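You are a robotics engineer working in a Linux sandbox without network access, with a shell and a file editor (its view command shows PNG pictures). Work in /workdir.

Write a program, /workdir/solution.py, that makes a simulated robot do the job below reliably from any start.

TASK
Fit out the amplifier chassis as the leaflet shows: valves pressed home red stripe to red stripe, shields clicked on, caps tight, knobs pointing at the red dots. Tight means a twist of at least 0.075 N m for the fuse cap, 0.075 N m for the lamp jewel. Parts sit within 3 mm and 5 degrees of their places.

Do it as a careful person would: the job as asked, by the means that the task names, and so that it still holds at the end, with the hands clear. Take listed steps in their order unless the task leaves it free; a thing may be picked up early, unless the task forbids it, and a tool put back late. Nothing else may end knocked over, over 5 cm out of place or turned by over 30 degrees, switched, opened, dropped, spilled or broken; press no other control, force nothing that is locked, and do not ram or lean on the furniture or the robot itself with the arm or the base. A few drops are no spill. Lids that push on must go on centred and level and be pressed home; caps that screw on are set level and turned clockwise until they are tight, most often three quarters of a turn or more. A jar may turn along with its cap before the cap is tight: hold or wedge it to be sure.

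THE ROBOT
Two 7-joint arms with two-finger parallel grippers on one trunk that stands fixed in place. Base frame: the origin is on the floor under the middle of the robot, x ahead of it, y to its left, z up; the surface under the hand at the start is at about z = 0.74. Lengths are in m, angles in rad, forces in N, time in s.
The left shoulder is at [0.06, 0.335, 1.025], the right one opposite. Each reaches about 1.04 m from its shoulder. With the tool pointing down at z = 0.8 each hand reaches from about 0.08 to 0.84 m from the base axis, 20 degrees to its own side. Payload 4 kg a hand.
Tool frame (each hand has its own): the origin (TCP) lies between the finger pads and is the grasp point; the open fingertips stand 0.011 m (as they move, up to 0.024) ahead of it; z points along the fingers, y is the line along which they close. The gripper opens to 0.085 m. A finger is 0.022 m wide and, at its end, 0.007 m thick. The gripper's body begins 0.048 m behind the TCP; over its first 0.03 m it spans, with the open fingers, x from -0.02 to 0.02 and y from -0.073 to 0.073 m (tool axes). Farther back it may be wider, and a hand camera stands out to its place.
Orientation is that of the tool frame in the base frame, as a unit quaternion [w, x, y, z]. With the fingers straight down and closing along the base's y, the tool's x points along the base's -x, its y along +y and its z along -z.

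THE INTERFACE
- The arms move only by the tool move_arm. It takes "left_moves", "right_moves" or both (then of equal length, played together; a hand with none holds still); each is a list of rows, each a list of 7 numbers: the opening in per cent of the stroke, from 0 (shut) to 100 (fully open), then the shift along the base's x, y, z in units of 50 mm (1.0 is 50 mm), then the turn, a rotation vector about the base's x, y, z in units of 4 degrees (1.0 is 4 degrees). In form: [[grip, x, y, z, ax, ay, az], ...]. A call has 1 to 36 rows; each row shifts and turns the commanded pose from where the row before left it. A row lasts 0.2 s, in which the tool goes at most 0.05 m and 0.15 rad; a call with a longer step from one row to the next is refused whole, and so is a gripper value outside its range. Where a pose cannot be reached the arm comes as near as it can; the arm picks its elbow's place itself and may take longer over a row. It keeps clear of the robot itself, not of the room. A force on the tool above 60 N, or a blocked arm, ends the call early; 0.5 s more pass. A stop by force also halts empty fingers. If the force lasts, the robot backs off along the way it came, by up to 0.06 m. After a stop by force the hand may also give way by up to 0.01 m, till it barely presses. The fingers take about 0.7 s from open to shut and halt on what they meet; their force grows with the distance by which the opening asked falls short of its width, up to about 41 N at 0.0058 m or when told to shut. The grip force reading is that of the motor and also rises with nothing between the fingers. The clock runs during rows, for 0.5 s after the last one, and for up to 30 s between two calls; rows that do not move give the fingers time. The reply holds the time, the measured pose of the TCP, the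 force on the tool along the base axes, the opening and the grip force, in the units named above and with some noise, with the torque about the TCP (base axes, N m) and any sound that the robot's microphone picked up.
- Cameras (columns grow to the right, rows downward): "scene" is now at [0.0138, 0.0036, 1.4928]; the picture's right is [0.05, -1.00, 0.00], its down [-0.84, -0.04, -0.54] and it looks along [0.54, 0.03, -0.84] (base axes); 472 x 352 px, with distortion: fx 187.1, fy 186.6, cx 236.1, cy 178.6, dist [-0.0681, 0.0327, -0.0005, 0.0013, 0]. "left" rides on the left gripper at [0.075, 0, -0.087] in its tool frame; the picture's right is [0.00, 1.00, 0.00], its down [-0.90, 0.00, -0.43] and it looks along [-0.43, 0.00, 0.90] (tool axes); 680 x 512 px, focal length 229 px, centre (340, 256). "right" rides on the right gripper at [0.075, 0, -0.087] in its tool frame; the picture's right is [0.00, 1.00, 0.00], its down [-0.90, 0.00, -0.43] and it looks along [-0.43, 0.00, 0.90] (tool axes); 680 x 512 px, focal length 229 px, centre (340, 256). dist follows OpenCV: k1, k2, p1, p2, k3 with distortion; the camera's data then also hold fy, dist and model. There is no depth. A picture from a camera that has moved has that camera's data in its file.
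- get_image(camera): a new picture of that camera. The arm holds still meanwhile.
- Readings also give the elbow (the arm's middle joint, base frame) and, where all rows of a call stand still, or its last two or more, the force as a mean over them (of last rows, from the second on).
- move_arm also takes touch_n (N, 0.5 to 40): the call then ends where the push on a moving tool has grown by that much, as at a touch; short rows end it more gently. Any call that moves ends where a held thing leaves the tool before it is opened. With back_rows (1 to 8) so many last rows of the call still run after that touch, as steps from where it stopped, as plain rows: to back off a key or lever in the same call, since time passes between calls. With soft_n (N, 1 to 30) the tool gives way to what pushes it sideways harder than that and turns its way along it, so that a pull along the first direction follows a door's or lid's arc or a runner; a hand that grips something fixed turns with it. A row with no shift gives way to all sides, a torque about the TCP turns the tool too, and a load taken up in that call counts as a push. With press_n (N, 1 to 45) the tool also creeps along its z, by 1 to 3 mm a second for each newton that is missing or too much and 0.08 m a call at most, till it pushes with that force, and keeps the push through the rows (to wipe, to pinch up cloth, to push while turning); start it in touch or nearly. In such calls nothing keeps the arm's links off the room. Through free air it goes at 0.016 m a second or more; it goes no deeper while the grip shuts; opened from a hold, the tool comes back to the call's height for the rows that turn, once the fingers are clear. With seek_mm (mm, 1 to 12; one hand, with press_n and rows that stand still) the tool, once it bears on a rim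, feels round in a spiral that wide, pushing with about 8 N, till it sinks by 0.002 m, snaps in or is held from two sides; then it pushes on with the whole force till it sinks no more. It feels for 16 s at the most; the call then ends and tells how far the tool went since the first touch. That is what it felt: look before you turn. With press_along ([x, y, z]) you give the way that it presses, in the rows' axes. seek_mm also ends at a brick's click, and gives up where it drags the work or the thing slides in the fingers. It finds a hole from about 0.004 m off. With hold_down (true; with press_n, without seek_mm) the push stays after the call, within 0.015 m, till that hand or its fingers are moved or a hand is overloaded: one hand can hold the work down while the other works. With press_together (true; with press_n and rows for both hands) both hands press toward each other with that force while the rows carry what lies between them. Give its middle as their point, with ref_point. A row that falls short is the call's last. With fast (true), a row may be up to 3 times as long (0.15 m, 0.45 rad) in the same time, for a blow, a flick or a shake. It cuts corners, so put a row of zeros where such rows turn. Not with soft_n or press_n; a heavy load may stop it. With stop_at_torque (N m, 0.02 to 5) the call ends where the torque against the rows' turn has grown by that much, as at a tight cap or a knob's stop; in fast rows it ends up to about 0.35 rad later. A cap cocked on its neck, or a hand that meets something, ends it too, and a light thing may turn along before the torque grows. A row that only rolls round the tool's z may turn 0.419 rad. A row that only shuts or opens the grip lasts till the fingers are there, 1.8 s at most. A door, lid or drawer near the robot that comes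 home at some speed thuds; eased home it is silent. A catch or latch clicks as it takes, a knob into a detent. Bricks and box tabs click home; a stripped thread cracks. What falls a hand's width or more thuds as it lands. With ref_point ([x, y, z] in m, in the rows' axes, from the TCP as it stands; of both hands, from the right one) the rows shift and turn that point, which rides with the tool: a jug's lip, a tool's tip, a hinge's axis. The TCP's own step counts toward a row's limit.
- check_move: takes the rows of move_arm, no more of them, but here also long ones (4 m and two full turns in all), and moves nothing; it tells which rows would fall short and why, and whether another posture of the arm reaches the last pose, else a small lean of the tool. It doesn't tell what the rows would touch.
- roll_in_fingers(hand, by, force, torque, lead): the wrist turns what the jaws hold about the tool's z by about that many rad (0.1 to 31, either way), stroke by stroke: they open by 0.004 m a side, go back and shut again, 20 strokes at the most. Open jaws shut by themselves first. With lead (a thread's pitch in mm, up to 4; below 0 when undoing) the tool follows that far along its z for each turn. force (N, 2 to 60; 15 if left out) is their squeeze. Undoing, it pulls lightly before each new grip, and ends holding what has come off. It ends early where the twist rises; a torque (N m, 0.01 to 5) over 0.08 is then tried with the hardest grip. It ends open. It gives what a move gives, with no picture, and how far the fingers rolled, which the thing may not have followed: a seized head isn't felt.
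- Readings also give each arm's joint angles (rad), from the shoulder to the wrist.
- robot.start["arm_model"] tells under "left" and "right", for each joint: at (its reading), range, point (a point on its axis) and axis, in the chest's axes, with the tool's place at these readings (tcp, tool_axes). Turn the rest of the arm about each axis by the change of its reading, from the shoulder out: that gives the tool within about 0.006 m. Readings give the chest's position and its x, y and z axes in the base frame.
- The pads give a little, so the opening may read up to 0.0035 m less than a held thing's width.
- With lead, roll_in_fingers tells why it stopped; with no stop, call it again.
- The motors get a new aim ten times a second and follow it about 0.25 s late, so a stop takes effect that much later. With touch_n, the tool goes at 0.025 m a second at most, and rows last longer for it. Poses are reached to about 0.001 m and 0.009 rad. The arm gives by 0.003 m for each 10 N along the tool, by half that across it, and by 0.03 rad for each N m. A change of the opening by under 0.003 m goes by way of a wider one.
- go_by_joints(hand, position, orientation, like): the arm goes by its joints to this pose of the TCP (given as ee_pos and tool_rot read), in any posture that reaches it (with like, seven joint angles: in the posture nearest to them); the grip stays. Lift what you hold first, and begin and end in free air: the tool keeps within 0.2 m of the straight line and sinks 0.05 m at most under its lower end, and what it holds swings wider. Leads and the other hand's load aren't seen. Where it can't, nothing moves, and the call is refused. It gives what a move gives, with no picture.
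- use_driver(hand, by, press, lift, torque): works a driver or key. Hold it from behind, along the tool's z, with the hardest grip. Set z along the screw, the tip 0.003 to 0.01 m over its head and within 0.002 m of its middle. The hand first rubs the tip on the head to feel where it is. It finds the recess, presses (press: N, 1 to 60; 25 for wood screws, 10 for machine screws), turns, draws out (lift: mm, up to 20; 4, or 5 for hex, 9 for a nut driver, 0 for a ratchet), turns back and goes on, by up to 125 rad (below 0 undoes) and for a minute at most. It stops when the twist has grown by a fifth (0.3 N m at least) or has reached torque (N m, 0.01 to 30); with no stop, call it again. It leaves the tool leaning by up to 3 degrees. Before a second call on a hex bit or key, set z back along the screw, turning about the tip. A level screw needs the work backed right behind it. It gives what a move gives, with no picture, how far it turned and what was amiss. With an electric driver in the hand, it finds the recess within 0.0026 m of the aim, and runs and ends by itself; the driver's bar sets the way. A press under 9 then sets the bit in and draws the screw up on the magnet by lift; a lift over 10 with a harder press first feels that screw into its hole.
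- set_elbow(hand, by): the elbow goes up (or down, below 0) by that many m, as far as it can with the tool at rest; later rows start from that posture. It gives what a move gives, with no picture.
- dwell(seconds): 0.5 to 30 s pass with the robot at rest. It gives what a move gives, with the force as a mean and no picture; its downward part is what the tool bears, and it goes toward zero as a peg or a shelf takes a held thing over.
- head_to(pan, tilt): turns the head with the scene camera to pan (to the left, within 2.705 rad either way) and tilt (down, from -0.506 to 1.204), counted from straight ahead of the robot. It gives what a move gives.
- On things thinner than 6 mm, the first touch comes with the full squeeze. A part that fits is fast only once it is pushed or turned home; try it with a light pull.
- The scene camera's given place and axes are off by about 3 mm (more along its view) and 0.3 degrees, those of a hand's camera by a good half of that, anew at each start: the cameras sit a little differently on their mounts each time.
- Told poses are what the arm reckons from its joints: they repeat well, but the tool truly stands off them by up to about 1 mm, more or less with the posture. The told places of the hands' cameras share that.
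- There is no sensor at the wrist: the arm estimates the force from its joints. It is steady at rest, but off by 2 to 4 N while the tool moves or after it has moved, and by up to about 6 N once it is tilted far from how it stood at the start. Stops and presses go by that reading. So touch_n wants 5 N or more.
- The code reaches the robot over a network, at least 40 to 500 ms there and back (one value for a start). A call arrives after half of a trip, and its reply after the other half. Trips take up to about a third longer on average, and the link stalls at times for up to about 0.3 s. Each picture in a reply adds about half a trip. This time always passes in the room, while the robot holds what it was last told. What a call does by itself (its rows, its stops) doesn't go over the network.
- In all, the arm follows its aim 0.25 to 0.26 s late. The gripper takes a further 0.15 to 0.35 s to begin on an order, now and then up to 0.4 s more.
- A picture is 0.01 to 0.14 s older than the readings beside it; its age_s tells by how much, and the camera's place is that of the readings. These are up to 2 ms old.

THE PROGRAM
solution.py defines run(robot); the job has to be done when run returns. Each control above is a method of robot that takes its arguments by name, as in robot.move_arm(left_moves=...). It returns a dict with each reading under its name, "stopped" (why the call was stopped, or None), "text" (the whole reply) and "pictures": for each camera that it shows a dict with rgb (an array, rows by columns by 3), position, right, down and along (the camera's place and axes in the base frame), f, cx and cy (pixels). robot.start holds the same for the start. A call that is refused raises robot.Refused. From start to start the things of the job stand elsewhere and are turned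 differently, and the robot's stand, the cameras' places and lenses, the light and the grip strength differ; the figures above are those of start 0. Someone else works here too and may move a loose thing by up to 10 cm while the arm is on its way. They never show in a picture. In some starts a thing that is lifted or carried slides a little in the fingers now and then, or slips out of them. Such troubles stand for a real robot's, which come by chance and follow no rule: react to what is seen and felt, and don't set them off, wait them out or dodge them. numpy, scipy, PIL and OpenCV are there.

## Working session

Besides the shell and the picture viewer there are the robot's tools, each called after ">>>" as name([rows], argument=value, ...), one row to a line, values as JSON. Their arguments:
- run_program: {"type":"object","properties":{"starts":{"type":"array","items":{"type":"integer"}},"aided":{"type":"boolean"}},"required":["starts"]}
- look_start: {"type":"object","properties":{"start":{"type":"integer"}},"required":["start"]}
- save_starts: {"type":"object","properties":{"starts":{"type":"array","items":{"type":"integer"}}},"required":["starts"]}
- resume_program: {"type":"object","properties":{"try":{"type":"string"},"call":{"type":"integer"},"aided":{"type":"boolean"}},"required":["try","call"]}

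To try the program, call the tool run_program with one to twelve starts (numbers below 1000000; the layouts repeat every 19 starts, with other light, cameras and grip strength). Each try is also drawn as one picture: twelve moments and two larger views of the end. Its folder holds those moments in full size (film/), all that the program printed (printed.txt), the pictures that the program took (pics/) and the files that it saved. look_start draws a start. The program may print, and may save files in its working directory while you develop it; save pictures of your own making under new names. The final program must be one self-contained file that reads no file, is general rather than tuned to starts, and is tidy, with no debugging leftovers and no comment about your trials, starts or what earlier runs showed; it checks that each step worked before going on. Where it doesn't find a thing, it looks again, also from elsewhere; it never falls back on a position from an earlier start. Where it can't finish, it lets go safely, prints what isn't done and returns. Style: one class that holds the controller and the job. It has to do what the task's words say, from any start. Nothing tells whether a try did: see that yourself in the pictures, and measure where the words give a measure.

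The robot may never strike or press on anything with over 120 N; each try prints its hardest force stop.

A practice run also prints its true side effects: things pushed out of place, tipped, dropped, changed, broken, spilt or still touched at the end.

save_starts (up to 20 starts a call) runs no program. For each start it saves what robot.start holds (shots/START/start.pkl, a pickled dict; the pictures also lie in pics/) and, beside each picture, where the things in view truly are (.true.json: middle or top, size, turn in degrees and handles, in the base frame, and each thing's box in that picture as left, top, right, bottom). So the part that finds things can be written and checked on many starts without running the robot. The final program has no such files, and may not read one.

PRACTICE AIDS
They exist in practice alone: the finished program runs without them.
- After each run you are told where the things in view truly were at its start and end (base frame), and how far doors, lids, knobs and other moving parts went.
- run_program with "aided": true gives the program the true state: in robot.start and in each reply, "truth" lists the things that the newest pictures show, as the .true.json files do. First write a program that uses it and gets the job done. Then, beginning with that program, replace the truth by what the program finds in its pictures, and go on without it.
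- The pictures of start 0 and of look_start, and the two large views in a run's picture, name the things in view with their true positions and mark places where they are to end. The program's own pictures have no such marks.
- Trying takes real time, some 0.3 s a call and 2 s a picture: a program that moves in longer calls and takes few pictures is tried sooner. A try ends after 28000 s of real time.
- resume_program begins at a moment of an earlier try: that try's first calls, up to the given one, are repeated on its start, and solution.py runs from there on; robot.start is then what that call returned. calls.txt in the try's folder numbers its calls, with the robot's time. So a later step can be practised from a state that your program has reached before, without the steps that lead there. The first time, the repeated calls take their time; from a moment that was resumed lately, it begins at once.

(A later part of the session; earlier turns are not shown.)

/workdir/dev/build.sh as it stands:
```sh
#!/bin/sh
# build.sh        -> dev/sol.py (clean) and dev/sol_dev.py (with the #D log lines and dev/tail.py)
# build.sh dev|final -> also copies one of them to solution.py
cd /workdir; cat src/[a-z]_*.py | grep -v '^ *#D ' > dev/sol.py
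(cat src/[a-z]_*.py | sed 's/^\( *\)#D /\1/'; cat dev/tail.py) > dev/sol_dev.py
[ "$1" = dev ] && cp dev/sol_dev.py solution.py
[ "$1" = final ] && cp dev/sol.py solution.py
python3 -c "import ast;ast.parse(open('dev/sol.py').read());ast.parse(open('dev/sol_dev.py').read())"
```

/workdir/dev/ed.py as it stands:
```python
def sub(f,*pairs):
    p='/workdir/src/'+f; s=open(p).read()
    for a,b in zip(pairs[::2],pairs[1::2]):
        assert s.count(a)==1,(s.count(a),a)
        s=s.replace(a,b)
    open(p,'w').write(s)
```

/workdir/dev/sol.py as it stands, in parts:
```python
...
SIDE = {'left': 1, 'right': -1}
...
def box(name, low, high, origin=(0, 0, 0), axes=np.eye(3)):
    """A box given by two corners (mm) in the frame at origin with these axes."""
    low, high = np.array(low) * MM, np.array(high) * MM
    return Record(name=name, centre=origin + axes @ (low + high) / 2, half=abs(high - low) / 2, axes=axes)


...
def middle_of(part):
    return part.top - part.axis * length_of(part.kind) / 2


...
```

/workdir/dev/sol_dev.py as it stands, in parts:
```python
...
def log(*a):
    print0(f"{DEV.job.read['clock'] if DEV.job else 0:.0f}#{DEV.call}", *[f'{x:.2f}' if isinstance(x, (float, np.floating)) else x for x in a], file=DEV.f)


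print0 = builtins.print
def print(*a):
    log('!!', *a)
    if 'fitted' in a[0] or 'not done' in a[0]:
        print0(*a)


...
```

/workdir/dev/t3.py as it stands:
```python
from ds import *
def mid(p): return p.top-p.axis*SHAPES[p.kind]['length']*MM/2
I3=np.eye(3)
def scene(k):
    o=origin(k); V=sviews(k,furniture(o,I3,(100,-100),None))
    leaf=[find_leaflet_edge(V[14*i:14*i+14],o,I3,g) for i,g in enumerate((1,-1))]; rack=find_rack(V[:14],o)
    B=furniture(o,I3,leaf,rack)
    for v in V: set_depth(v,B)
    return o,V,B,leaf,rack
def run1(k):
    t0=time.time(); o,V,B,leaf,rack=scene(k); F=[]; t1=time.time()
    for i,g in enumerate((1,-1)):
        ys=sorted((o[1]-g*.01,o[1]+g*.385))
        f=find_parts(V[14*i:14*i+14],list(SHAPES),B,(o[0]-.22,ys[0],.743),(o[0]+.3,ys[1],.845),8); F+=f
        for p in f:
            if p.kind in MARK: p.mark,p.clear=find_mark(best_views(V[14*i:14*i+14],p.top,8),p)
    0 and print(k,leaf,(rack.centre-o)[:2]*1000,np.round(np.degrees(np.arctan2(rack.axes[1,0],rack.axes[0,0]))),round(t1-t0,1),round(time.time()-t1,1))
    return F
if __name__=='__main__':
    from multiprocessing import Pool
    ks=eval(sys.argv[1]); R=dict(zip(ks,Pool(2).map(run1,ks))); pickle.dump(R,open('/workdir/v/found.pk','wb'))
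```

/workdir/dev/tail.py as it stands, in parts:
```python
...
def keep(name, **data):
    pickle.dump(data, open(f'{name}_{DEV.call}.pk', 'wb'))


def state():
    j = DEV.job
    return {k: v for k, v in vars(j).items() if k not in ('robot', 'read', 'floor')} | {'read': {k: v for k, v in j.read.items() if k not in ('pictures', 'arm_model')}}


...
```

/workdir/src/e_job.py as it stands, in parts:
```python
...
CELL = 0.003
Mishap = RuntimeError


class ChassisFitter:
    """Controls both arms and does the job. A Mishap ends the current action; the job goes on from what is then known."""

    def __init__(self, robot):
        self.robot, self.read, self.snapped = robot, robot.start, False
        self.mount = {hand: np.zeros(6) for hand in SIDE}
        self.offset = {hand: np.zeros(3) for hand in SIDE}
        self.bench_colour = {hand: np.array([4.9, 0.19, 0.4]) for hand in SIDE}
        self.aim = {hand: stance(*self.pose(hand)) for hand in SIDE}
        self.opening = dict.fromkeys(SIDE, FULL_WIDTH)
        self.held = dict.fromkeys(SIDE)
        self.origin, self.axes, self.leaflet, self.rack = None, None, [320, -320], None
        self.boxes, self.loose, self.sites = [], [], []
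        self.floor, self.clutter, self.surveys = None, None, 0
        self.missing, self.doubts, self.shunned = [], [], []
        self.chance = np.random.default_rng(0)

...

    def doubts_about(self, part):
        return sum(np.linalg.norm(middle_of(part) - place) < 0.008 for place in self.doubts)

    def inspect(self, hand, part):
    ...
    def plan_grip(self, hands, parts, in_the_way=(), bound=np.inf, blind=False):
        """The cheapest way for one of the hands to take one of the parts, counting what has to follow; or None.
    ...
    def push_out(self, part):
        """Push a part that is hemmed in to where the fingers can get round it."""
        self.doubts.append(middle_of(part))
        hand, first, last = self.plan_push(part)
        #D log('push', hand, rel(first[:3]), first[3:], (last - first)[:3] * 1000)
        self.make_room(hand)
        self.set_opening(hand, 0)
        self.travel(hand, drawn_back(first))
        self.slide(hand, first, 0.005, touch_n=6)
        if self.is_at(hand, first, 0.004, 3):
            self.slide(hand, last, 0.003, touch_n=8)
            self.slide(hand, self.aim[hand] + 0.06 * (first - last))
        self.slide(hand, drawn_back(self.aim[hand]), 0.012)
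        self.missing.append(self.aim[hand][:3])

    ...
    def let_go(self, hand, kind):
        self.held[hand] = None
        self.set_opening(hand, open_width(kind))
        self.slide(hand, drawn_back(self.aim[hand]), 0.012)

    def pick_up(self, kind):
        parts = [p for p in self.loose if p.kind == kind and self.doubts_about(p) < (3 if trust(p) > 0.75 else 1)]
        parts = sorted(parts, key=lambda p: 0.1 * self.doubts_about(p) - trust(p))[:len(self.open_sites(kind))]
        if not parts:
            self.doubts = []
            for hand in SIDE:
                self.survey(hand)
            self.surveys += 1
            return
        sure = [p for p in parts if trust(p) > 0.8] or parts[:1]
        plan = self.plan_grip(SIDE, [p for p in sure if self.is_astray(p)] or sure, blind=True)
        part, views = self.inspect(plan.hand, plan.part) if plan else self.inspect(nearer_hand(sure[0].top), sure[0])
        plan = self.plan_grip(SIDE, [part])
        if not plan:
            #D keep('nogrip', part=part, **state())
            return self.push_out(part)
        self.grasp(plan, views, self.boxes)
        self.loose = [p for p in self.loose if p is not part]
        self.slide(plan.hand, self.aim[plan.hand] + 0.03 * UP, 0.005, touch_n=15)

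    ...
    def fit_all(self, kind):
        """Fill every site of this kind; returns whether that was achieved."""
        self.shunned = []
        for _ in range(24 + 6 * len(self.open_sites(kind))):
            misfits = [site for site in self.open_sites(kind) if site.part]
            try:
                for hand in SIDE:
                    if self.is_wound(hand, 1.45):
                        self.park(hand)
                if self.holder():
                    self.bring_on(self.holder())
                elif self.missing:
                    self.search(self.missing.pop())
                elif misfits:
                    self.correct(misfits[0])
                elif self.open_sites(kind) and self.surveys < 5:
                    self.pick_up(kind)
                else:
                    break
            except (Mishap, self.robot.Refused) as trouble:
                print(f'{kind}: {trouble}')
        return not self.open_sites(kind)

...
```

```bash
cd /workdir; cat src/c_room.py; cat src/a_head.py
```

```text
# ---------------------------------------------------------------- the workplace

# Places on the chassis, in mm from the middle of its top under the row of sockets.
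NOVAL = [(0, y, 12) for y in (125, 80, 35)]
OCTAL = [(0, y, 15) for y in (-18, -68, -122)]
DOTS = [(-42.5, y, 0) for y in (118, 72, 26, -20)]
SHAFTS = [(-58, y, 0) for _, y, _ in DOTS]
LAMP_HOLDER, FUSE_HOLDER = (-58, -72, 11), (-58, -122, 18)
CHASSIS_HEIGHT = 0.0565
RACK_SIZE = (226, 100, 20)


def furniture(origin, axes, leaflet, rack):
    """What stands round the chassis; leaflet gives the left and right edges (mm) of the one behind it."""
    floor = origin - EZ * CHASSIS_HEIGHT
    boxes = [box('chassis', (-83.5, -152.5, -57), (95, 152.5, 0), origin, axes),
             box('transformer', (47, 89, 0), (83, 125, 55), origin, axes),
             box('transformer', (50, -32, 0), (100, 40, 52), origin, axes),
             box('transformer', (50, -140, 0), (105, -52, 56), origin, axes),
             box('pedals', (14, 364, 0), (146, 900, 12), floor, axes),
             box('pedals', (8, 380, 0), (150, 900, 48), floor, axes),
             box('pedals', (45, 400, 0), (135, 900, 66), floor, axes),
             box('ukulele', (-35, -900, 0), (85, -445, 55), floor, axes),
             box('wall', (330, -1500, 0), (400, 1500, 1200), floor, axes),
             box('shelf', (105, -1500, 580), (330, 60, 1000), floor, axes),
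             box('shelf', (200, -95, 410), (330, -45, 600), floor, axes),
             box('trunk', (-150, -150, 0), (110, 150, 1600))]
    for x, left, right in ((122, *leaflet), (200, 900, 370), (132, -390, -900)):
        boxes.append(box('leaflet', (0, right, 0), (90, left, 305), floor + axes @ EX * x * MM, axes @ turn(EY, 28)))
        boxes.append(box('leaflet', (x + 25, right - 4, 0), (330, left + 4, 20), floor, axes))
    for places, radius in ((NOVAL, 11), (OCTAL, 14), ([LAMP_HOLDER, FUSE_HOLDER], 7), (SHAFTS, 3)):
        boxes += [box('fitting', (x - radius, y - radius, 0), (x + radius, y + radius, z or 12), origin, axes)
                  for x, y, z in places]
    return boxes + ([rack] if rack else [])


def find_rack(views, origin):
    """The rack as a box, by its dark grey top with the bench around it; None where the views show none."""
    step, (length, width, height) = 0.002, RACK_SIZE
    low = np.array([origin[0] - 0.32, origin[1] - 0.5, BENCH_Z + height * MM])
    share, amount = shares(views, ['rack', 'bench'], low, low + [0.66, 1.0, 0], step)
    picture = share[0, ..., 0] - np.maximum(share[0, ..., 1], ramp(amount[0], 2.5, 1))
    cells, best = plane_grid(np.zeros(3), np.eye(3), 70, 70, step / MM), (0.8, None, None)
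    for yaw in np.arange(-90, 90, 1.5):
        q = abs(cells @ turn(EZ, yaw))
        outside = np.maximum(q[..., 0] - length / 2, q[..., 1] - width / 2)
        inside, border = ramp(outside, 1, -1) * (outside > -14), ramp(outside, -1, 1) * (outside < 10)
        fit = cv2.matchTemplate(picture, np.float32(inside / inside.sum() - border / border.sum()), cv2.TM_CCORR)
        if fit.max() > best[0]:
            best = fit.max(), np.unravel_index(fit.argmax(), fit.shape), yaw
    if best[1] is None:
        return None
    centre = low + np.array([best[1][0] + 70, best[1][1] + 70, 0]) * step
    return box('rack', (-length / 2, -width / 2, -height), (length / 2, width / 2, 0), centre, turn(EZ, best[2]))


def bench_seen(views, points):
    """Whether at least two views show bare bench at each of these points."""
    votes = 0
    for v in views:
        pixels, depth = project(v, points), (points - v.pos) @ v.axes[:, 2]
        votes += ((likeness(lookup(v.colour, pixels), MATERIALS['bench']) > 0.6)
                  & (lookup(v.depth, pixels) > 0) & (depth > 0.04) & (depth < 0.45))
    return votes >= 2


def find_leaflet_edge(views, origin, axes, side):
    """How far (mm) the leaflet behind the chassis reaches to this side, by where the bare bench begins."""
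    floor = origin - EZ * CHASSIS_HEIGHT + axes @ [0.2, side * 0.22, 0]
    bare = bench_seen(views, plane_grid(floor, axes * [1, side, 1], 25, 65, 0.002)).mean(0)
    edges = np.arange(15, 116)
    return side * (220 + 2 * (edges[np.argmax([bare[k:k + 15].mean() - 2 * bare[k - 15:k].mean() for k in edges])] - 65))


LANDMARKS = [(kind, np.array(p) * MM) for kind, places in (('noval', NOVAL), ('octal', OCTAL), ('dot', DOTS)) for p in places]


def spot_chassis(view):
    """The score, origin and yaw of the row of white sockets that fits a wide view best."""
    step, centre = 0.002, np.array([0.58, 0, BENCH_Z + CHASSIS_HEIGHT + 0.012])
    picture = lookup(view.rgb, project(view, plane_grid(centre, np.eye(3), 200, 280, step))).mean(2, dtype=np.float32)
    cells, best = plane_grid(np.zeros(3), np.eye(3), 40, 90, step), (0, None, None)
    for yaw in np.arange(-30, 30.1, 1.5):
        x, y, _ = np.moveaxis(cells @ turn(EZ, yaw) / MM, -1, 0)
        discs = sum(ramp(np.hypot(x, y - p[1]), r + 1, r - 1) for row, r in ((NOVAL, 12.3), (OCTAL, 16)) for p in row)
        score, cell = best_match(picture, discs, (abs(x + 5) < 30) & (abs(y) < 150))
        if score > best[0]:
            best = score, centre + np.array([*cell * step, -0.012]), yaw
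    return best


def best_match(picture, pattern, mask):
    """How well the pattern fits the picture at best, and how many cells off the picture's middle that is."""
    fit = cv2.matchTemplate(np.float32(picture), np.float32(pattern), cv2.TM_CCOEFF_NORMED, mask=np.float32(mask))
    fit[~(abs(fit) <= 1)] = 0
    i, j = np.unravel_index(fit.argmax(), fit.shape)
    if not (0 < i < fit.shape[0] - 1 and 0 < j < fit.shape[1] - 1):
        return 0, np.zeros(2)
    before, after = np.array([fit[i - 1, j], fit[i, j - 1]]), np.array([fit[i + 1, j], fit[i, j + 1]])
    return fit[i, j], (i, j) + (before - after) / 2 / (before + after - 2 * fit[i, j] - 1e-9) - (np.array(fit.shape) - 1) / 2


def find_landmark(view, kind, point, axes, search):
    """The score and place of an empty socket or a red dot near the point."""
    step, size = 0.25, 20 if kind == 'dot' else 60
    cells = size + int(search / MM / step)
    picture = lookup(view.rgb, project(view, plane_grid(point, axes, cells, cells, step * MM))).astype(np.float32)
    x, y, _ = np.moveaxis(plane_grid(np.zeros(3), np.eye(3), size, size, step), -1, 0)

    def disc(cx, cy, radius):
        return ramp(np.hypot(x - cx, y - cy), radius + step / 2, radius - step / 2)

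    def bar(x0, x1, half):
        return ramp(np.maximum(abs(y) - half, np.maximum(x0 - x, x - x1)), step / 2, -step / 2)

    if kind == 'dot':
        picture, pattern, radius = (picture[..., 0] - picture[..., 1]) / (picture.mean(2) + 10), disc(0, 0, 1.8), 4.5
    else:
        if kind == 'noval':
            holes = [disc(5.95 * np.cos(a), 5.95 * np.sin(a), 0.9) for a in np.radians(np.arange(-144, 145, 36))]
            holes, radius = holes + [bar(-10.8, -4.7, 0.9)], 10.5
        else:
            holes = [disc(8.73 * np.cos(a), 8.73 * np.sin(a), 1.5) for a in np.radians(np.arange(22.5, 360, 45))]
            holes, radius = holes + [disc(0, 0, 4), bar(-5.8, -3.8, 1.2), bar(-16, -10.6, 0.9)], 14
        picture, pattern = picture[..., 1], -np.minimum(sum(holes), 1)
    pixel = np.linalg.norm(point - view.pos) / view.f[0] / MM
    score, cell = best_match(picture, blur(np.float32(pattern), 0.7 * pixel / step), np.hypot(x, y) < radius)
    return score, point + axes[:, :2] @ cell * step * MM


def sight_landmarks(view, origin, axes, search):
    """The landmarks that the view shows well, as (place on the chassis, place seen)."""
    sightings = []
    for kind, place in LANDMARKS:
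        point = origin + axes @ place
        if np.linalg.norm(project(view, point) - view.c * [1, 0.7]) < view.f[0]:
            score, seen = find_landmark(view, kind, point, axes, search)
            if score > 0.75:
                sightings.append((place, seen))
    return sightings


def calibrate(pictures, origin, yaw):
    """The camera's mount and the chassis' origin and yaw that agree with all pictures; None if they show too little."""
    axes = turn(EZ, yaw)
    first = sight_landmarks(make_view(pictures[0]), origin, axes, 0.014)
    if len(first) < 3:
        return None
    origin = origin + np.median([seen - origin - axes @ place for place, seen in first], axis=0)
    sightings = [(p, np.array(sight_landmarks(make_view(p), origin, axes, 0.007))) for p in pictures]
    sightings = [(p, s[:, 0], project(make_view(p), s[:, 1])) for p, s in sightings if len(s) >= 3]
    if len(sightings) < 4:
        return None

    def errors(x):
        rot = turn(EZ, yaw + np.degrees(x[9]))
        misses = [project(make_view(p, x[:6]), origin + x[6:9] + places @ rot.T) - pixels for p, places, pixels in sightings]
        return np.concatenate([m.ravel() for m in misses] + [x[:3] * 100, x[3:6] * 67])

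    x = least_squares(errors, np.zeros(10), loss='soft_l1', f_scale=0.3, x_scale=1e-3).x
    return x[:6], origin + x[6:9], yaw + np.degrees(x[9])

"""Fit out the valve amplifier chassis in the order that its leaflet shows."""
import re
from functools import lru_cache
from itertools import product
from types import SimpleNamespace as Record

import cv2
import numpy as np
from scipy.ndimage import maximum_filter
from scipy.optimize import least_squares
from scipy.spatial.transform import Rotation

cv2.setNumThreads(1)

MM = 1e-3
EX, EY, EZ = np.eye(3)
DOWN = np.diag([-1.0, 1.0, -1.0])
SIDE = {'left': 1, 'right': -1}
OTHER = {'left': 'right', 'right': 'left'}
BENCH_Z = 0.74


# ---------------------------------------------------------------- geometry

def unit(v):
    return v / np.maximum(np.linalg.norm(v, axis=-1, keepdims=True), 1e-9)


def turn(axis, degrees):
    return Rotation.from_rotvec(np.radians(degrees) * unit(np.asarray(axis, float))).as_matrix()


def swing(a, b):
    """The shortest rotation that takes direction a to direction b."""
    return turn(np.cross(a, b), angle(a, b))


def angle(a, b):
    return np.degrees(np.arctan2(np.linalg.norm(np.cross(a, b), axis=-1), np.sum(a * b, -1)))


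def wrap(degrees):
    return (degrees + 180) % 360 - 180


def bearing(v):
    return np.degrees(np.arctan2(v[1], v[0]))


def across(axis):
    """Two unit vectors square to the axis and to each other."""
    u = unit(np.cross(EY if abs(axis[2]) > 0.7 else EZ, axis))
    return u, np.cross(axis, u)


def ramp(value, zero, one):
    return np.clip((value - zero) / (one - zero), 0, 1)


def box(name, low, high, origin=(0, 0, 0), axes=np.eye(3)):
    """A box given by two corners (mm) in the frame at origin with these axes."""
    low, high = np.array(low) * MM, np.array(high) * MM
    return Record(name=name, centre=origin + axes @ (low + high) / 2, half=abs(high - low) / 2, axes=axes)


def corners(b):
    return b.centre + np.array(list(product((-1, 1), repeat=3))) * b.half @ b.axes.T


def placed(thing, pos, axes):
    """A box or a part, given in the frame at pos with these axes, in the frame outside it."""
    fields = dict(vars(thing))
    for name, value in vars(thing).items():
        if name in ('centre', 'top'):
            fields[name] = pos + axes @ value
        elif name in ('axes', 'axis', 'mark') and value is not None:
            fields[name] = axes @ value
    return Record(**fields)


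def box_gap(b, points):
    q = abs((points - b.centre) @ b.axes) - b.half
    return np.linalg.norm(np.maximum(q, 0), axis=-1) + np.minimum(q.max(-1), 0)


def plane_grid(centre, axes, rows, columns, step):
    a, b = np.arange(-rows, rows + 1) * step, np.arange(-columns, columns + 1) * step
    return centre + a[:, None, None] * axes[:, 0] + b[None, :, None] * axes[:, 1]


# ---------------------------------------------------------------- the hand

def reach_of_tips(width):
    """How far the fingertips stand ahead of the TCP at this opening."""
    return 0.024 - 0.013 * (max(width - 0.01, 0) / 0.075) ** 2


def hand_boxes(width):
    """The gripper, its camera and the wrist as boxes in the tool frame."""
    w, tip = width / MM / 2, reach_of_tips(width) / MM
    boxes = [box('palm', (-20, -40, -100), (20, 40, -48)),
             box('camera', (20, -16, -118), (99, 16, -80)),
             box('plug', (-57, -20, -126), (-20, 20, -79)),
             box('bracket', (20, -50, -190), (83, 50, -129)),
             box('neck', (-36, -36, -240), (36, 36, -88)),
             box('wrist', (-50, -50, -370), (50, 50, -240))]
    for s in (-1, 1):
        boxes.append(box('finger', (-11, s * w, tip - 40), (11, s * (w + 8), tip)))
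        joint, corner, knuckle = (w + 7.5, tip - 44.5), (w + 25.5, tip - 51), (max(58, w + 25), -72)
        for a, b, depth in ((joint, corner, 13.5), (corner, knuckle, 13.5), (joint, (12.7, -78), 19.5)):
            a, b = np.array([0, s * a[0], a[1]]), np.array([0, s * b[0], b[1]])
            along = unit(b - a)
            axes = np.stack([EX, np.cross(along, EX), along], 1)
            boxes.append(box('link', (-depth, -6.5, -6), (depth, 6.5, np.linalg.norm(b - a) + 6), a * MM, axes))
        boxes.append(box('link', (-13.5, s * 30, -88), (13.5, s * (max(58, w + 25) + 5), -66)))
    return boxes
```

```bash
cd /workdir; cat src/d_plan.py
```

```text
# ---------------------------------------------------------------- reach and clearance

UPPER_ARM, FOREARM, WRIST = 0.421, 0.314, 0.3095
FULL_WIDTH = 0.085
PLENTY = 0.03
STANDOFF = 0.045
UP = np.array([0, 0, 1.0, 0, 0, 0])


def stance(pos, axes, near=0):
    """A pose as six numbers: place, lean from the vertical (a level rotation vector) and yaw, both in degrees."""
    lean = swing(-EZ, axes[:, 2])
    yaw = bearing(lean.T @ axes @ -EX)
    return np.array([*pos, *Rotation.from_matrix(lean).as_rotvec(degrees=True)[:2], near + wrap(yaw - near)])


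def poses_of(stances):
    s = np.atleast_2d(stances)
    lean = Rotation.from_rotvec(np.column_stack([s[:, 3:5], 0 * s[:, 0]]), degrees=True)
    return s[:, :3], (lean * Rotation.from_rotvec(s[:, 5:] * EZ, degrees=True)).as_matrix() @ DOWN


def pose_of(one):
    pos, axes = poses_of(one)
    return pos[0], axes[0]


def drawn_back(one, distance=STANDOFF):
    return np.append(one[:3] - distance * pose_of(one)[1][:, 2], one[3:])


def between(a, b, step, degrees):
    """Stances from a (left out) to b, no farther apart than this."""
    n = max(np.linalg.norm(b[:3] - a[:3]) / step, (np.linalg.norm(b[3:5] - a[3:5]) + abs(b[5] - a[5])) / degrees, 1)
    return np.linspace(a, b, int(np.ceil(n)) + 1)[1:]


def posture(hand, pos, axes):
    """The arm with its elbow up: forearm points, the wrist's roll, and how near (m) it is to a limit of reach."""
    shoulder = np.array([0.06, SIDE[hand] * 0.335, 1.025])
    wrist = pos - WRIST * axes[:, :, 2]
    span = np.linalg.norm(wrist - shoulder, axis=1, keepdims=True)
    along = (wrist - shoulder) / span
    out = (UPPER_ARM ** 2 - FOREARM ** 2 + span ** 2) / (2 * span)
    elbow = shoulder + out * along + np.sqrt(np.maximum(UPPER_ARM ** 2 - out ** 2, 0)) * unit(EZ - along * along[:, 2:])
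    x, y, z = np.einsum('pi,pij->jp', unit(wrist - elbow), axes)
    roll, bend = np.degrees(np.arctan2(y, x)), np.degrees(np.arccos(np.clip(z, -1, 1)))
    slack = np.min([0.73 - span[:, 0], span[:, 0] - 0.25, (116 - bend) * 0.003, (bend - 12) * 0.003], axis=0)
    return np.stack([wrist, (wrist + elbow) / 2, elbow], 1), roll, slack


def leeway(hand, pos, axes):
    _, roll, slack = posture(hand, pos, axes)
    return np.minimum(slack, (168 - abs(roll)) * 0.002)


def nearer_hand(point):
    return 'left' if point[1] > 0 else 'right'


def fill(boxes):
    """Balls (x, y, z, radius, whether part of a finger) that fill the boxes."""
    rows = []
    for b in boxes:
        radius = b.half.min()
        spans = [np.linspace(radius - h, h - radius, int(np.ceil((h - radius) / radius * 1.2)) + 1) for h in b.half]
        rows += [(*(b.centre + b.axes @ p), radius, b.name == 'finger') for p in product(*spans)]
    return np.array(rows, np.float32)


@lru_cache(maxsize=None)
def hand_balls(width):
    return fill(hand_boxes(width))


def load_balls(held):
    radius = radius_of(held.kind)
    return np.float32([(*(held.top - d * held.axis), radius, 0)
                       for d in np.linspace(radius, length_of(held.kind) - 0.8 * radius, 6)])


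def gap_to(thing, points):
    """The distance of the points from a box or a part."""
    if hasattr(thing, 'half'):
        return box_gap(thing, points)
    d = points - middle_of(thing)
    along = d @ thing.axis
    q = np.stack([abs(along) - length_of(thing.kind) / 2,
                  np.sqrt(np.maximum((d * d).sum(-1) - along ** 2, 0)) - radius_of(thing.kind)], -1)
    return np.linalg.norm(np.maximum(q, 0), axis=-1) + np.minimum(q.max(-1), 0)


def bounds(thing):
    if hasattr(thing, 'half'):
        centre, half = thing.centre, abs(thing.axes) @ thing.half
    else:
        centre, half = middle_of(thing), abs(thing.axis) * length_of(thing.kind) / 2 + radius_of(thing.kind)
    return np.float32(centre - half), np.float32(centre + half)


def clearance(hand, spheres, pos, axes, things):
    """For each pose the least gap, up to PLENTY, that hand and forearm leave. Fingers may come low over a surface."""
    centres = np.float32(pos[:, None] + spheres[:, :3] @ axes.transpose(0, 2, 1))
    centres[..., 2] += 0.003 * spheres[:, 4]
    centres = np.concatenate([centres, np.float32(posture(hand, pos, axes)[0])], 1)
    radii = np.append(spheres[:, 3], [0.055] * 3)
    gaps = np.minimum(centres[..., 2] - BENCH_Z - radii, PLENTY)
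    low, high = centres.min(0) - radii[:, None] - PLENTY, centres.max(0) + radii[:, None] + PLENTY
    for thing in things:
        a, b = bounds(thing)
        near = np.flatnonzero(((low < b) & (high > a)).all(1))
        if len(near):
            gaps[:, near] = np.minimum(gaps[:, near], gap_to(thing, centres[:, near]) - radii[near])
    return gaps.min(1)


def tightness(gap):
    """The cost of leaving no more than this gap."""
    return np.where(gap < 0.001, np.inf, (np.maximum(0.009 - gap, 0) / 0.004) ** 2 + 8 * (PLENTY - gap))


def strain(slack):
    """The cost of coming this near to a limit of reach."""
    return np.where(slack < 0, np.inf, ramp(slack, 0.035, 0) ** 2)


def windings(hand, start, goal):
    """The goal with its yaw wound either way round, first the way that doesn't run the wrist into its stop."""
    short = wrap(goal[5] - start[5])
    goals = [np.append(goal[:5], start[5] + yaw) for yaw in (short, short - np.copysign(360, short))]
    roll = posture(hand, *poses_of(np.linspace(start, goals[0], 30)))[1]
    return goals[::-1] if abs(np.diff(roll)).max() > 180 else goals


def effort(way):
    return np.linalg.norm(np.diff(np.array(way)[:, :3], axis=0), axis=1).sum() + 0.02 * len(way)


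def ways_between(start, goal, lane):
    """The corners of ways that go straight, over the top, or by the lane at x = lane; the shortest first."""
    ways = [[start, goal]]
    heights = [*np.arange(min(start[2], goal[2]), 1.1, 0.02), max(start[2], goal[2])]
    for z, via in product(heights, ([], [start], [goal], [start, goal])):
        xy = np.array([start[:2]] + [(lane, v[1]) for v in via] + [goal[:2]])
        share = np.cumsum(np.r_[0, np.linalg.norm(np.diff(xy, axis=0), axis=1) + 1e-3])[:, None]
        level = np.column_stack([xy, np.full(len(xy), z), start[3:] + share / share[-1] * (goal - start)[3:]])
        ways.append([start, *level, goal])
    return sorted(ways, key=effort)


def plan_route(hand, spheres, start, goal, things, haze, lane):
    """The corners of a way that keeps clear of things, with side steps at its ends if need be; or None.

    Away from its ends it also stays over the haze, the room into which tall things may have been moved.
    """
    ends = poses_of([start, goal])
    end_gaps, least_slack = clearance(hand, spheres, *ends, things), min(*posture(hand, *ends)[2], 0) - 0.004

    def price(way):
        pos, axes = poses_of(np.vstack([way[0]] + [between(a, b, 0.014, 10) for a, b in zip(way, way[1:])]))
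        if posture(hand, pos, axes)[2].min() < least_slack:
            return np.inf
        gap, offsets = clearance(hand, spheres, pos, axes, things), pos - ends[0][:, None]
        if gap.min() < min(end_gaps.min() - 0.002, 0.004):
            return np.inf
        wanted = np.minimum((end_gaps[:, None] + 0.3 * np.linalg.norm(offsets, axis=-1)).min(0), 0.016)
        abroad = np.linalg.norm(offsets[..., :2], axis=-1).min(0) > 0.06
        hazy = 0.004 - clearance(hand, spheres, pos[abroad], axes[abroad], haze) if abroad.any() else 0
        return effort(way) + 20 * np.maximum(wanted - gap, 0).sum() + 3 * np.maximum(hazy, 0).sum()

    def cheapest(ways):
        least, best = np.inf, None
        for way in ways:
            cost = price(way) if effort(way) < least else np.inf
            if cost < least:
                least, best = cost, way
        return best

    def side_step(end):
        shifts = product((-0.08, -0.04, 0, 0.04, 0.08), (-0.06, 0, 0.06), (0.02, 0.06, 0.12))
        steps = np.array([(*(end[:3] + shift), *(share * end[3:5]), end[5]) for shift in shifts for share in (1, 0.5, 0)])
        pos, axes = poses_of(steps)
        room = clearance(hand, spheres, pos, axes, things) + np.minimum(posture(hand, pos, axes)[2], 0.06) + 0.2 * pos[:, 2]
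        costs = {k: price([end, steps[k]]) - 10 * room[k] for k in np.argsort(-room)[:60]}
        best = min(costs, key=costs.get)
        return steps[best] if np.isfinite(costs[best]) else end

    return (cheapest(ways_between(start, goal, lane))
            or cheapest([start, *way, goal] for way in ways_between(side_step(start), side_step(goal), lane)))


def travel_times(hand, start, stances):
    roll = posture(hand, *poses_of(np.vstack([start, stances])))[1]
    steps = np.array(stances) - start
    return np.linalg.norm(steps[:, :3], axis=1) / 0.2 + np.linalg.norm(steps[:, 3:5], axis=1) / 20 + abs(roll[1:] - roll[0]) / 40


def short_tour(hand, start, stances):
    """The stances in an order that always goes on to the nearest."""
    left, tour = list(stances), [start]
    while left:
        tour.append(left.pop(travel_times(hand, tour[-1], left).argmin()))
    return tour[1:]


def plan_views(hand, targets, anchors, leans, heights, floor, start, things, count, valve=None):
    """Stances, clear of things, from which the hand's camera sees the targets from near and from different sides.

    If a valve is given, one of them faces its stripe.
    """
    camera, looking = np.array([0.075, 0, -0.087]), turn(EY, -25.5)
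    offsets = list(product((-0.1, 0.35, 0.7), (-0.7, -0.35, 0, 0.35, 0.7))) if len(anchors) == 1 else [(0.1, 0)]
    first = start[5] + ((bearing(valve.mark) - start[5]) % 45 if valve else 0)
    turns = np.array([(0, 0, 0, *lean, first + yaw) for lean in leans for yaw in range(-180, 180, 45)])
    shifts = np.array([h * np.array([u, v, -1]) - camera for h in heights for u, v in offsets])
    stances = np.array([(*(anchor + axes @ shift), *s[3:])
                        for anchor in anchors for s, axes in zip(turns, poses_of(turns)[1]) for shift in shifts])
    stances = stances[(leeway(hand, *poses_of(stances)) > 0.025) & (stances[:, 2] > floor)]
    if not len(stances):
        return []
    pos, axes = poses_of(stances)
    rays = np.float32(targets - (pos + axes @ camera)[:, None])
    x, y, z = np.moveaxis(rays @ axes @ looking, -1, 0)
    down, side, distance = -x / np.maximum(z, 1e-3), abs(y) / np.maximum(z, 1e-3), np.linalg.norm(rays, axis=-1)
    seen = (down > -0.95) & (side < 1.2) & ((down < 0.05) | (side < 0.25) & (down < 0.4)) & (distance < 0.4)
    rays /= distance[..., None]
    for thing in things:
        gaps = gap_to(thing, targets)
        near = np.flatnonzero((gaps > 0) & (gaps < 0.1))
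        for back in (0.008, 0.016, 0.026, 0.038, 0.052, 0.07, 0.092, 0.12) if len(near) else ():
            seen[:, near] &= gap_to(thing, targets[near] - back * rays[:, near]) > 0
    gain = np.zeros((*seen.shape, 4, 4), np.float32)
    gain[..., :3, :3] = np.eye(3) - rays[..., None] * rays[..., None, :]
    if valve:
        gain[..., 3, 3] = ramp(-rays @ valve.mark, 0.1, 0.55) / (1 + (rays @ np.cross(valve.axis, valve.mark) / 0.12) ** 2)
    gain *= (seen * (0.15 / distance) ** 2)[..., None, None]
    known = np.tile(np.float32(0.05 * np.eye(4)), (len(targets), 1, 1))
    spheres = np.vstack([hand_balls(FULL_WIDTH), hand_balls(0.02)])
    chosen, at, barred = [], start, np.zeros(len(stances), bool)
    for _ in range(count):
        haste = 0.1 if len(anchors) == 1 else 0.005
        worth = np.log(np.linalg.det(known + gain)).mean(1) - haste * travel_times(hand, at, stances)
        ranking = np.argsort(-worth)
        for batch in np.array_split(ranking[~barred[ranking]], len(ranking) // 25 + 1):
            if len(batch):
                barred[batch] = clearance(hand, spheres, pos[batch], axes[batch], things) < 0.012
                if not barred[batch].all():
                    break
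        if barred.all():
            break
        k = ranking[~barred[ranking]][0]
        chosen.append(stances[k])
        known, at = known + gain[k], stances[k]
        barred |= np.linalg.norm((stances - at) * [1, 1, 1, 0.002, 0.002, 0.002], axis=1) < 0.03
    return chosen


# ---------------------------------------------------------------- grips

# In mm under the top: where the fingertips go in a grip from the top (best, least), and the stretch that can be gripped.
GRIP = {'fuse': (9, 7, 0, 32), 'bulb': (11, 9, 3, 27), 'fuse cap': (13, 10, 0, 18), 'jewel': (18, 16, 4, 22),
        'knob': (13, 10, 0, 17), 'shield': (24, 14, 0, 67), 'small valve': (24, 20, 12, 49),
        'power valve': (28, 22, 12, 68), 'rectifier': (30, 22, 10, 82)}
ROLLS = np.arange(0, 360, 10)
SCREWED = ('jewel', 'fuse cap')
# The cost of standing a part on the bench for a new grip: the more, the likelier it topples.
STANDING = {'jewel': 2.2, 'fuse cap': 2.2, 'knob': 2.2, 'shield': 2.2, 'small valve': 3, 'fuse': 3, 'bulb': 3.5}


def open_width(kind):
    return round(2 * radius_of(kind) + 0.008, 3)


@lru_cache(maxsize=None)
def grips(kind):
    """Ways to hold a part: slant of the fingers to its axis, its top and axis in the tool frame, and a cost."""
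    best, least, first, last = GRIP[kind]
    tip, ways = reach_of_tips(2 * radius_of(kind)), []
    body = fill([b for b in hand_boxes(2 * radius_of(kind)) if b.name not in ('finger', 'link')])
    for depth, cost in ((best, 0), (least, 0.6)):
        ways.append(Record(kind=kind, slant=0, top=EZ * (tip - depth * MM), axis=-EZ, cost=cost, free=0))
    for slant, flip, depth, deep in product((20, 45, 65, 90, 115, 135), (1, -1), np.linspace(first + 3, last, 7), (1.6, 3.2, 5.5, 9)):
        sin, cos = np.sin(np.radians(slant)), np.cos(np.radians(slant))
        upper = depth - min(11 / sin, deep / max(-cos, 1e-3))
        lower = depth + min(11 / sin, deep / max(cos, 1e-3))
        covered = min(lower, last) - max(upper, first)
        if covered > 7:
            axis = np.array([flip * sin, 0, -cos])
            middle = (min(lower, last) + max(upper, first)) / 2
            cost = ramp(covered, 16, 7) + ramp(deep + 6 * abs(cos), 9, 0) + abs(middle - SHAPES[kind]['length'] / 2) / 60
            way = Record(kind=kind, slant=slant, top=EZ * (tip - deep * MM) + depth * MM * axis, axis=axis, cost=cost,
                         free=upper - 13 * abs(cos) / sin)
            if (gap_to(way, body[:, :3]) - body[:, 3]).min() > 0.002:
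                ways.append(way)
    return ways


def tool_poses(held, top, axis):
    """The poses of the tool, rolled round the axis, that put a held part's top and axis here."""
    frame = np.stack([np.cross(EY, held.axis), EY, held.axis], 1)
    level = across(axis)[0] if abs(axis[2]) > 0.995 else unit(np.cross(EZ, axis))
    rolls = Rotation.from_rotvec(np.outer(np.radians(ROLLS), axis)).as_matrix()
    axes = rolls @ np.stack([np.cross(level, axis), level, axis], 1) @ frame.T
    return top - axes @ held.top, axes


def fingertips(pos, axes, width):
    """The corners of the fingers' ends at each pose."""
    tips = np.array([(x, y * (width / 2 + out), reach_of_tips(width))
                     for x in (-0.011, 0, 0.011) for y in (-1, 1) for out in (0.002, 0.008)])
    return pos[:, None] + tips @ axes.transpose(0, 2, 1)


def shifts_to_room(part, things, front):
    """Level shifts that take a part past things to where it has more room, and not beyond x = front; the best first."""
    def gaps(points):
        return np.min([gap_to(thing, points) for thing in things], 0)

    centres, radius = balls(part.kind, part.top, part.axis)
    things = [thing for thing in things if bounds(thing)[1][2] > lowest(part.kind, part.top, part.axis) + 0.004]
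    worth = {}
    for degrees, length in product(range(0, 360, 20), (0.02, 0.04, 0.06)):
        shift = turn(EZ, bearing(part.axis) + degrees) @ EX * length
        path = centres + np.linspace(0, 1, 7)[:, None, None] * shift
        if gaps(path).min() > min(gaps(centres).min(), radius) - 0.001 and path[-1, :, 0].min() > min(front, centres[:, 0].min()):
            room = sum(np.minimum(gaps(path[-1] + z * EZ), 0.03 + z / 2).mean() for z in (0, 0.04, 0.08))
            worth[tuple(shift)] = room + 0.01 * abs(unit(shift) @ part.axis) - 0.1 * length
    return np.array(sorted(worth, key=worth.get, reverse=True))


def ways_on(grip):
    """What can be done with a part that is held like this, and what each way costs in itself."""
    kind, costs = grip.kind, {'lay': 7}
    if grip.slant <= (0 if kind in SCREWED else 45):
        costs['insert'] = grip.slant / 18
    if kind in STANDING and grip.slant <= 90:
        costs['stand'] = STANDING[kind]
    if grip.slant >= 65 and grip.free > GRIP[kind][1] + 3:
        costs['pass'] = 3
    elif length_of(kind) > 0.05:
        costs['pass'] = 6
    return costs
```

```bash
cd /workdir/dev; export OMP_NUM_THREADS=1 OPENBLAS_NUM_THREADS=1; cat tail.py; cat > e1.py <<'EOF'
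from ed import sub
sub('c_room.py', """             box('pedals', (8, 380, 0), (150, 900, 48), floor, axes),
             box('pedals', (45, 400, 0), (135, 900, 66), floor, axes),
""", """             box('pedals', (8, 373, 0), (150, 900, 63), floor, axes),
             box('pedals', (45, 400, 0), (135, 900, 80), floor, axes),
""")
sub('e_job.py',
"self.missing, self.doubts, self.shunned = [], [], []", "self.missing, self.doubts, self.misses, self.shunned = [], [], [], []",
"""    def doubts_about(self, part):
        return sum(np.linalg.norm(middle_of(part) - place) < 0.008 for place in self.doubts)
""", """    def doubts_about(self, part):
        return count_at(self.doubts, part)
""",
"""        self.doubts.append(middle_of(part))
        self.shunned.append((hand, goal))
        self.let_go(hand, kind)
""", """        self.doubts.append(middle_of(part))
        self.misses.append(middle_of(part))
        self.shunned += [(hand, goal), (hand, goal + [0, 0, 0, 0, 0, 180])]
        self.let_go(hand, kind)
""",
"""        plan = self.plan_grip(SIDE, [part])
        if not plan:
            #D keep('nogrip', part=part, **state())
""", """        plan = self.plan_grip(SIDE, [part])
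        if not plan or count_at(self.misses, part) % 3 == 2:
            self.misses.append(middle_of(part))
            #D keep('nogrip', part=part, **state())
""",
"""Mishap = RuntimeError

""", """Mishap = RuntimeError


def count_at(places, part):
    return sum(np.linalg.norm(middle_of(part) - place) < 0.008 for place in places)

""")
EOF
python e1.py; cd ..; sh dev/build.sh dev; cat dev/t7.py | head -80
```

```text
# ---------------------------------------------------------------- dev only
import pickle, time, traceback, resource, builtins
np.set_printoptions(precision=1, suppress=True, linewidth=250)
TN = {'fuse': 'fuse', 'pilot bulb': 'bulb', 'fuse cap': 'fuse cap', 'lamp jewel': 'jewel', 'small valve': 'small valve', 'valve shield': 'shield',
      'power valve': 'power valve', 'rectifier valve': 'rectifier', 'amplifier knob': 'knob'}
DEV = Record(f=None, job=None, truth=[], n=0, t0=time.time(), call=0)


def log(*a):
    print0(f"{DEV.job.read['clock'] if DEV.job else 0:.0f}#{DEV.call}", *[f'{x:.2f}' if isinstance(x, (float, np.floating)) else x for x in a], file=DEV.f)


print0 = builtins.print


def print(*a):
    log('!!', *a)
    if 'fitted' in a[0] or 'not done' in a[0]:
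        print0(*a)


def rel(p):
    return np.round((p - DEV.job.origin) * 1000).astype(int)


def vs(part):
    """part against the latest truth"""
    m = middle_of(part)
    s = f'{part.kind}@{rel(m)} tilt {angle(part.axis, EZ):.0f}' + (f' tr {trust(part):.2f}' if hasattr(part, 'score') else '')
    if part.kind in MARK:
        s += ' mark ' + ('None' if part.mark is None else f'{bearing(part.mark):.1f}')
    for truth in DEV.truth[::-1]:
        T = [t for t in truth if TN.get(t['name']) == part.kind and np.linalg.norm(t['centre'] - m) < 0.02]
        if T:
            t = min(T, key=lambda t: np.linalg.norm(t['centre'] - m))
            s += f" |err {(m - t['centre']) * 1000} ttilt {t['tilt']}"
            if part.kind in MARK and part.mark is not None and t['tilt'] < 8:
                s += f" merr {wrap(bearing(part.mark) - t['yaw'] - (90 if part.kind == 'knob' else -90)):.1f}"
            break
    return s


def keep(name, **data):
    pickle.dump(data, open(f'{name}_{DEV.call}.pk', 'wb'))


def state():
    j = DEV.job
    return {k: v for k, v in vars(j).items() if k not in ('robot', 'read', 'floor')} | {'read': {k: v for k, v in j.read.items() if k not in ('pictures', 'arm_model')}}


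class Proxy:
    def __init__(s, r):
        s.r, s.start, s.Refused = r, r.start, r.Refused

    def __getattr__(s, name):
        def call(**k):
            try:
                reply = getattr(s.r, name)(**k)
            except s.Refused as e:
                log('REFUSED', name, e)
                raise
            DEV.call += 1
            if name == 'get_image':
                DEV.truth = (DEV.truth + [reply.get('truth') or []])[-3:]
                h = k['camera']
                if h in SIDE:
                    j = DEV.job
                    pickle.dump(dict(reply['pictures'][h], hand=h, pose=j.pose(h), width=j.width(h), mount=j.mount[h], offset=j.offset[h], truth=reply.get('truth'),
                                     other=j.other_hand(h), bench=j.bench_colour[h], held=j.held[h]), open(f'p{DEV.call}.pkl', 'wb'))
            elif name == 'check_move':
                if 'every row' not in reply['text']:
                    log('  check', reply['text'][:330])
            else:
                extra = [l for l in reply['text'].split('\n') if not l.startswith(('left_', 'right_', 'chest', 'head', 'clock', 'stopped')) and 'allow a turn' not in l and l]
                stop = reply['stopped'] or ''
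                if extra or stop and 'as much as was asked' not in stop:
                    log('  >', name, {a: b for a, b in k.items() if 'moves' not in a and a not in ('press_along', 'hand')}, stop[:200], extra)
            return reply
        return call


def run(robot):
    DEV.f = open('log.txt', 'w', buffering=1)
    DEV.job = ChassisFitter(Proxy(robot))
    try:
        DEV.job.run()
    except Exception:
        log(traceback.format_exc())
        print0('CRASH')
    log('END cpu', time.process_time(), 'real', time.time() - DEV.t0, 'MB', resource.getrusage(0).ru_maxrss // 1024)
"""planning-only dry run on the stored layouts"""
from ds import *
import t3
class Fake:
    class Refused(Exception): pass
    def __init__(s,k):
        s.start=L(f'/workdir/shots/{k}/start.pkl'); s.r=dict(s.start); s.r['left_joint angles']=s.r['right_joint angles']=[0,.3,0,1,0,1,0]; s.t=0; s.notes=[]
    def check_move(s,**k): return {'text':'every row is in reach'}
    def go_by_joints(s,hand,position,orientation,like):
        r=s.r=dict(s.r); r[hand+'_ee_pos']=np.array(position); r[hand+'_tool_rot']=np.array(orientation); s.notes.append('JOINTS'); return r
    def move_arm(s,left_moves=None,right_moves=None,**k):
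        h,rows=('left',left_moves) if left_moves else ('right',right_moves); r=s.r=dict(s.r)
        for row in rows:
            assert np.linalg.norm(row[1:4])<=1 and np.linalg.norm(row[4:])*4<8.59,row
            w,x,y,z=r[h+'_tool_rot']; q=(Rotation.from_rotvec(np.array(row[4:])*4,degrees=True)*Rotation.from_quat([x,y,z,w])).as_quat()
            r[h+'_tool_rot']=q[[3,0,1,2]]; r[h+'_ee_pos']=np.array(r[h+'_ee_pos'])+np.array(row[1:4])*.05; r[h+'_gripper_width']=row[0]*.00085 or .02
        s.t+=.2*len(rows)+.8; r['stopped']=None; r['text']=''; return r
def prep(k):
    o,V,B,leaf,rack=t3.scene(k); F=[]
    f=ChassisFitter(Fake(k)); f.leaflet,f.rack=leaf,rack; f.lay_out(o,np.eye(3))
    for i,g in enumerate((1,-1)):
        low=o[:2]+[-.22,min(-g*.01,g*.4)]; f.remember(V[14*i:14*i+14],low,low+[.51,.41],8)
    pickle.dump((o,leaf,rack,f.loose,f.clutter),open(f'/workdir/v/lay{k}.pk','wb'))
def load(k):
    o,leaf,rack,loose,cl=L(f'/workdir/v/lay{k}.pk'); f=ChassisFitter(Fake(k)); f.leaflet,f.rack=leaf,rack; f.lay_out(o,np.eye(3)); f.loose=loose; f.clutter=cl; f.surveys=1
    tv=f.travel
    def travel(h,g):
        a=f.aim[h].copy()
        try: tv(h,g)
        except Mishap:
            f.robot.notes.append(f'noway {h} {np.round(np.r_[(a[:3]-o)*1000,a[3:]])}->{np.round(np.r_[(g[:3]-o)*1000,g[3:]])}')
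            pickle.dump(dict(hand=h,start=a,goal=g,things=f.things(h),haze=f.haze(),held=f.held[h],width=f.width(h),o=o),open(f'/workdir/v/nw{k}_{len(f.robot.notes)}.pk','wb')); raise
    f.travel=travel
    f.snap=lambda h:None; f.check_loads=lambda s:None
    return f
def dry(k):
    f=load(k); f.read=f.robot.r; out=[]; t0=time.process_time()
    def take(plan):
        f.make_room(plan.hand); f.set_opening(plan.hand,open_width(plan.part.kind)); g=stance(plan.pos,plan.axes); f.travel(plan.hand,drawn_back(g)); f.slide(plan.hand,g); f.note_hold(plan.hand,plan.part,plan.grip)
    for kind,*_ in STEPS:
        s=''
        for it in range(14):
            try:
                h=f.holder()
                if h:
                    held=f.held[h]; f.make_room(h)
                    plan=min(f.plan_sequels(h,held,None if held.mark is None else held.mark[None],f.scenery(),f.free_spots(None),tried=held.failed),key=lambda p:p.cost[0]); held.failed.append(plan.way)
                    if plan.way=='insert':
                        seat=f.seat_stance(h,plan.site,plan.axes[0]); f.travel(h,seat+(plan.site.way+.012)*UP); f.slide(h,seat); plan.site.part=Record(kind=kind,top=plan.site.top,axis=EZ,mark=plan.site.mark); plan.site.done=True; f.let_go(h,kind); f.look_at(h,plan.site.part,2)
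                    elif plan.way=='pass':
                        g,p=f.plan_meeting(h); f.travel(h,g); le=stance(p.pos,p.axes)[3:5]; f.look_at(p.hand,p.part,3,[le,le/2,(0,0)])
                        if p.part.mark is None and kind in MARK: p.part.mark=across(p.part.axis)[0]
                        p=f.plan_grip([p.hand],[p.part],f.other_hand(p.hand)); take(p); f.let_go(h,kind); s+=f'[pass {np.round(g[3:5])} {p.grip.slant} {p.way} {p.cost:.1f}]'
                    else:
                        f.set_down(h,stance(plan.pos[0],plan.axes[0])); s+=f'[{plan.way}]'
                        if f.loose[-1].mark is None and kind in MARK: f.loose[-1].mark=across(f.loose[-1].axis)[0]
                elif f.open_sites(kind):
                    parts=sorted([p for p in f.loose if p.kind==kind and trust(p)>.6],key=lambda p:-trust(p))[:len(f.open_sites(kind))]
                    if not parts: s+=' NOPART'; break
                    t=time.process_time(); plan=f.plan_grip(SIDE,parts,blind=True); t=time.process_time()-t
                    if not plan:
                        h,a,b=f.plan_push(parts[0]); f.push_out(parts[0]); parts[0].top=parts[0].top+(b-a)[:3]/1.2; s+=' PUSH'; continue
                    if plan.cost>2 or plan.grip.slant or t>1: s+=f' {plan.hand[0]}{plan.grip.slant} {plan.way} {plan.cost:.1f} ({t:.0f}s)'
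                    f.look_at(plan.hand,plan.part,3); take(plan); f.loose=[p for p in f.loose if p is not plan.part]; f.slide(plan.hand,f.aim[plan.hand]+.03*UP)
                else: break
            except Mishap as e: s+=f' !{e}'
        f.held=dict.fromkeys(SIDE)
        if s: out.append(kind+':'+s)
    return f'{k} cpu {time.process_time()-t0:.0f} sim {f.robot.t:.0f} '+' | '.join(out)+''.join('\n      '+n for n in f.robot.notes[:6])
if __name__=='__main__':
    from multiprocessing import Pool
    for r in Pool(2).imap(eval(sys.argv[1]),eval(sys.argv[2])):
        if r: print(r,flush=True)
```

```bash
cd /workdir/dev; export OMP_NUM_THREADS=1 OPENBLAS_NUM_THREADS=1; cat > e1.py <<'EOF'
from ed import sub
sub('e_job.py',
"""            except (Mishap, self.robot.Refused) as trouble:
                print(f'{kind}: {trouble}')
""", """            except self.troubles as trouble:
                #D if not isinstance(trouble, Mishap): log(traceback.format_exc()); print0('CRASH')
                print(f'{kind}: {trouble}')
""",
"""                except (Mishap, self.robot.Refused) as trouble:
                    print(f'{hand} hand: {trouble}')
""", """                except self.troubles as trouble:
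                    #D if not isinstance(trouble, Mishap): log(traceback.format_exc()); print0('CRASH')
                    print(f'{hand} hand: {trouble}')
""",
"""        except (Mishap, self.robot.Refused) as trouble:
            print(f'stopped: {trouble}')
""", """        except Exception as trouble:
            #D if not isinstance(trouble, Mishap): log(traceback.format_exc()); print0('CRASH')
            print(f'stopped: {trouble}')
""",
"""        self.robot, self.read, self.snapped = robot, robot.start, False
""", """        self.robot, self.read, self.snapped = robot, robot.start, False
        self.troubles = (Mishap, ValueError, robot.Refused)
""")
EOF
python e1.py; cd ..; sh dev/build.sh dev; cd dev; time python t7.py dry "range(19)" | cut -c1-400
```

```text
0 cpu 10 sim 645 
1 cpu 13 sim 734 small valve:[stand] | knob: r0 stand 2.8 (2s)[stand]
2 cpu 31 sim 766 bulb: r90 pass 5.3 (0s)[pass [69. 13.] 0 insert 1.9] | power valve: l20 insert 2.5 (1s) | rectifier: l90 pass 8.8 (1s)[pass [-45.   0.] 0 insert 1.2]
3 cpu 22 sim 814 bulb: r90 lay 9.5 (0s)[lay] r90 pass 5.2 (0s)[pass [45. 11.] 0 insert 2.6] | jewel: l45 stand 4.2 (2s)[stand] | rectifier: l90 pass 3.8 (1s)[pass [-45.  -0.] 0 insert 0.9]
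4 cpu 10 sim 672 
5 cpu 13 sim 753 power valve: l90 pass 4.2 (0s)[pass [-45.   0.] 0 insert 1.5] | rectifier: l90 pass 6.0 (0s)[pass [-45.  11.] 0 insert 0.8]
6 cpu 10 sim 672 
7 cpu 20 sim 798 bulb: l90 lay 11.9 (0s)[lay] r90 pass 5.2 (0s)[pass [45. 11.] 0 insert 2.6] | rectifier: l90 pass 3.9 (0s)[pass [-45.  11.] 0 insert 0.9]
8 cpu 15 sim 772 jewel: r20 stand 3.4 (1s)[stand] | small valve: r90 pass 4.6 (0s)[pass [45. 11.] 0 insert 1.2] | knob: l20 stand 3.6 (1s)[stand]
9 cpu 11 sim 651 
10 cpu 13 sim 748 small valve: PUSH r90 pass 4.4 (1s)[pass [45.  0.] 0 insert 1.1]
11 cpu 12 sim 704 small valve: r45 stand 3.9 (1s)[stand] | knob: r0 insert 2.3 (0s)
12 cpu 15 sim 682 small valve: l20 insert 2.0 (3s) r20 insert 2.2 (2s) | shield: r20 insert 2.5 (1s) | knob: r20 insert 2.9 (1s)
13 cpu 18 sim 742 bulb: PUSH l90 pass 8.4 (0s)[pass [-45.  -0.] 0 insert 2.3] | small valve: l115 pass 4.7 (0s)[pass [-45.   0.] 0 insert 2.1]
14 cpu 12 sim 671 rectifier: l20 insert 3.6 (1s)
15 cpu 10 sim 674 
16 cpu 11 sim 703 rectifier: l90 pass 4.1 (0s)[pass [-45.  -0.] 0 insert 0.8]
17 cpu 15 sim 738 bulb: r0 insert 5.1 (1s) | small valve: l20 insert 2.1 (2s) | shield: r20 insert 2.5 (1s) | power valve: l20 insert 2.5 (0s) | rectifier: l20 insert 2.4 (0s)
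18 cpu 12 sim 659 fuse: r20 insert 3.2 (0s) | shield: r20 insert 2.5 (1s) r20 insert 2.5 (0s) | power valve: l20 insert 2.2 (1s) l20 insert 2.3 (0s) | rectifier: l20 insert 2.8 (0s)
real	2m20.133s
user	4m31.250s
sys	0m4.181s
```

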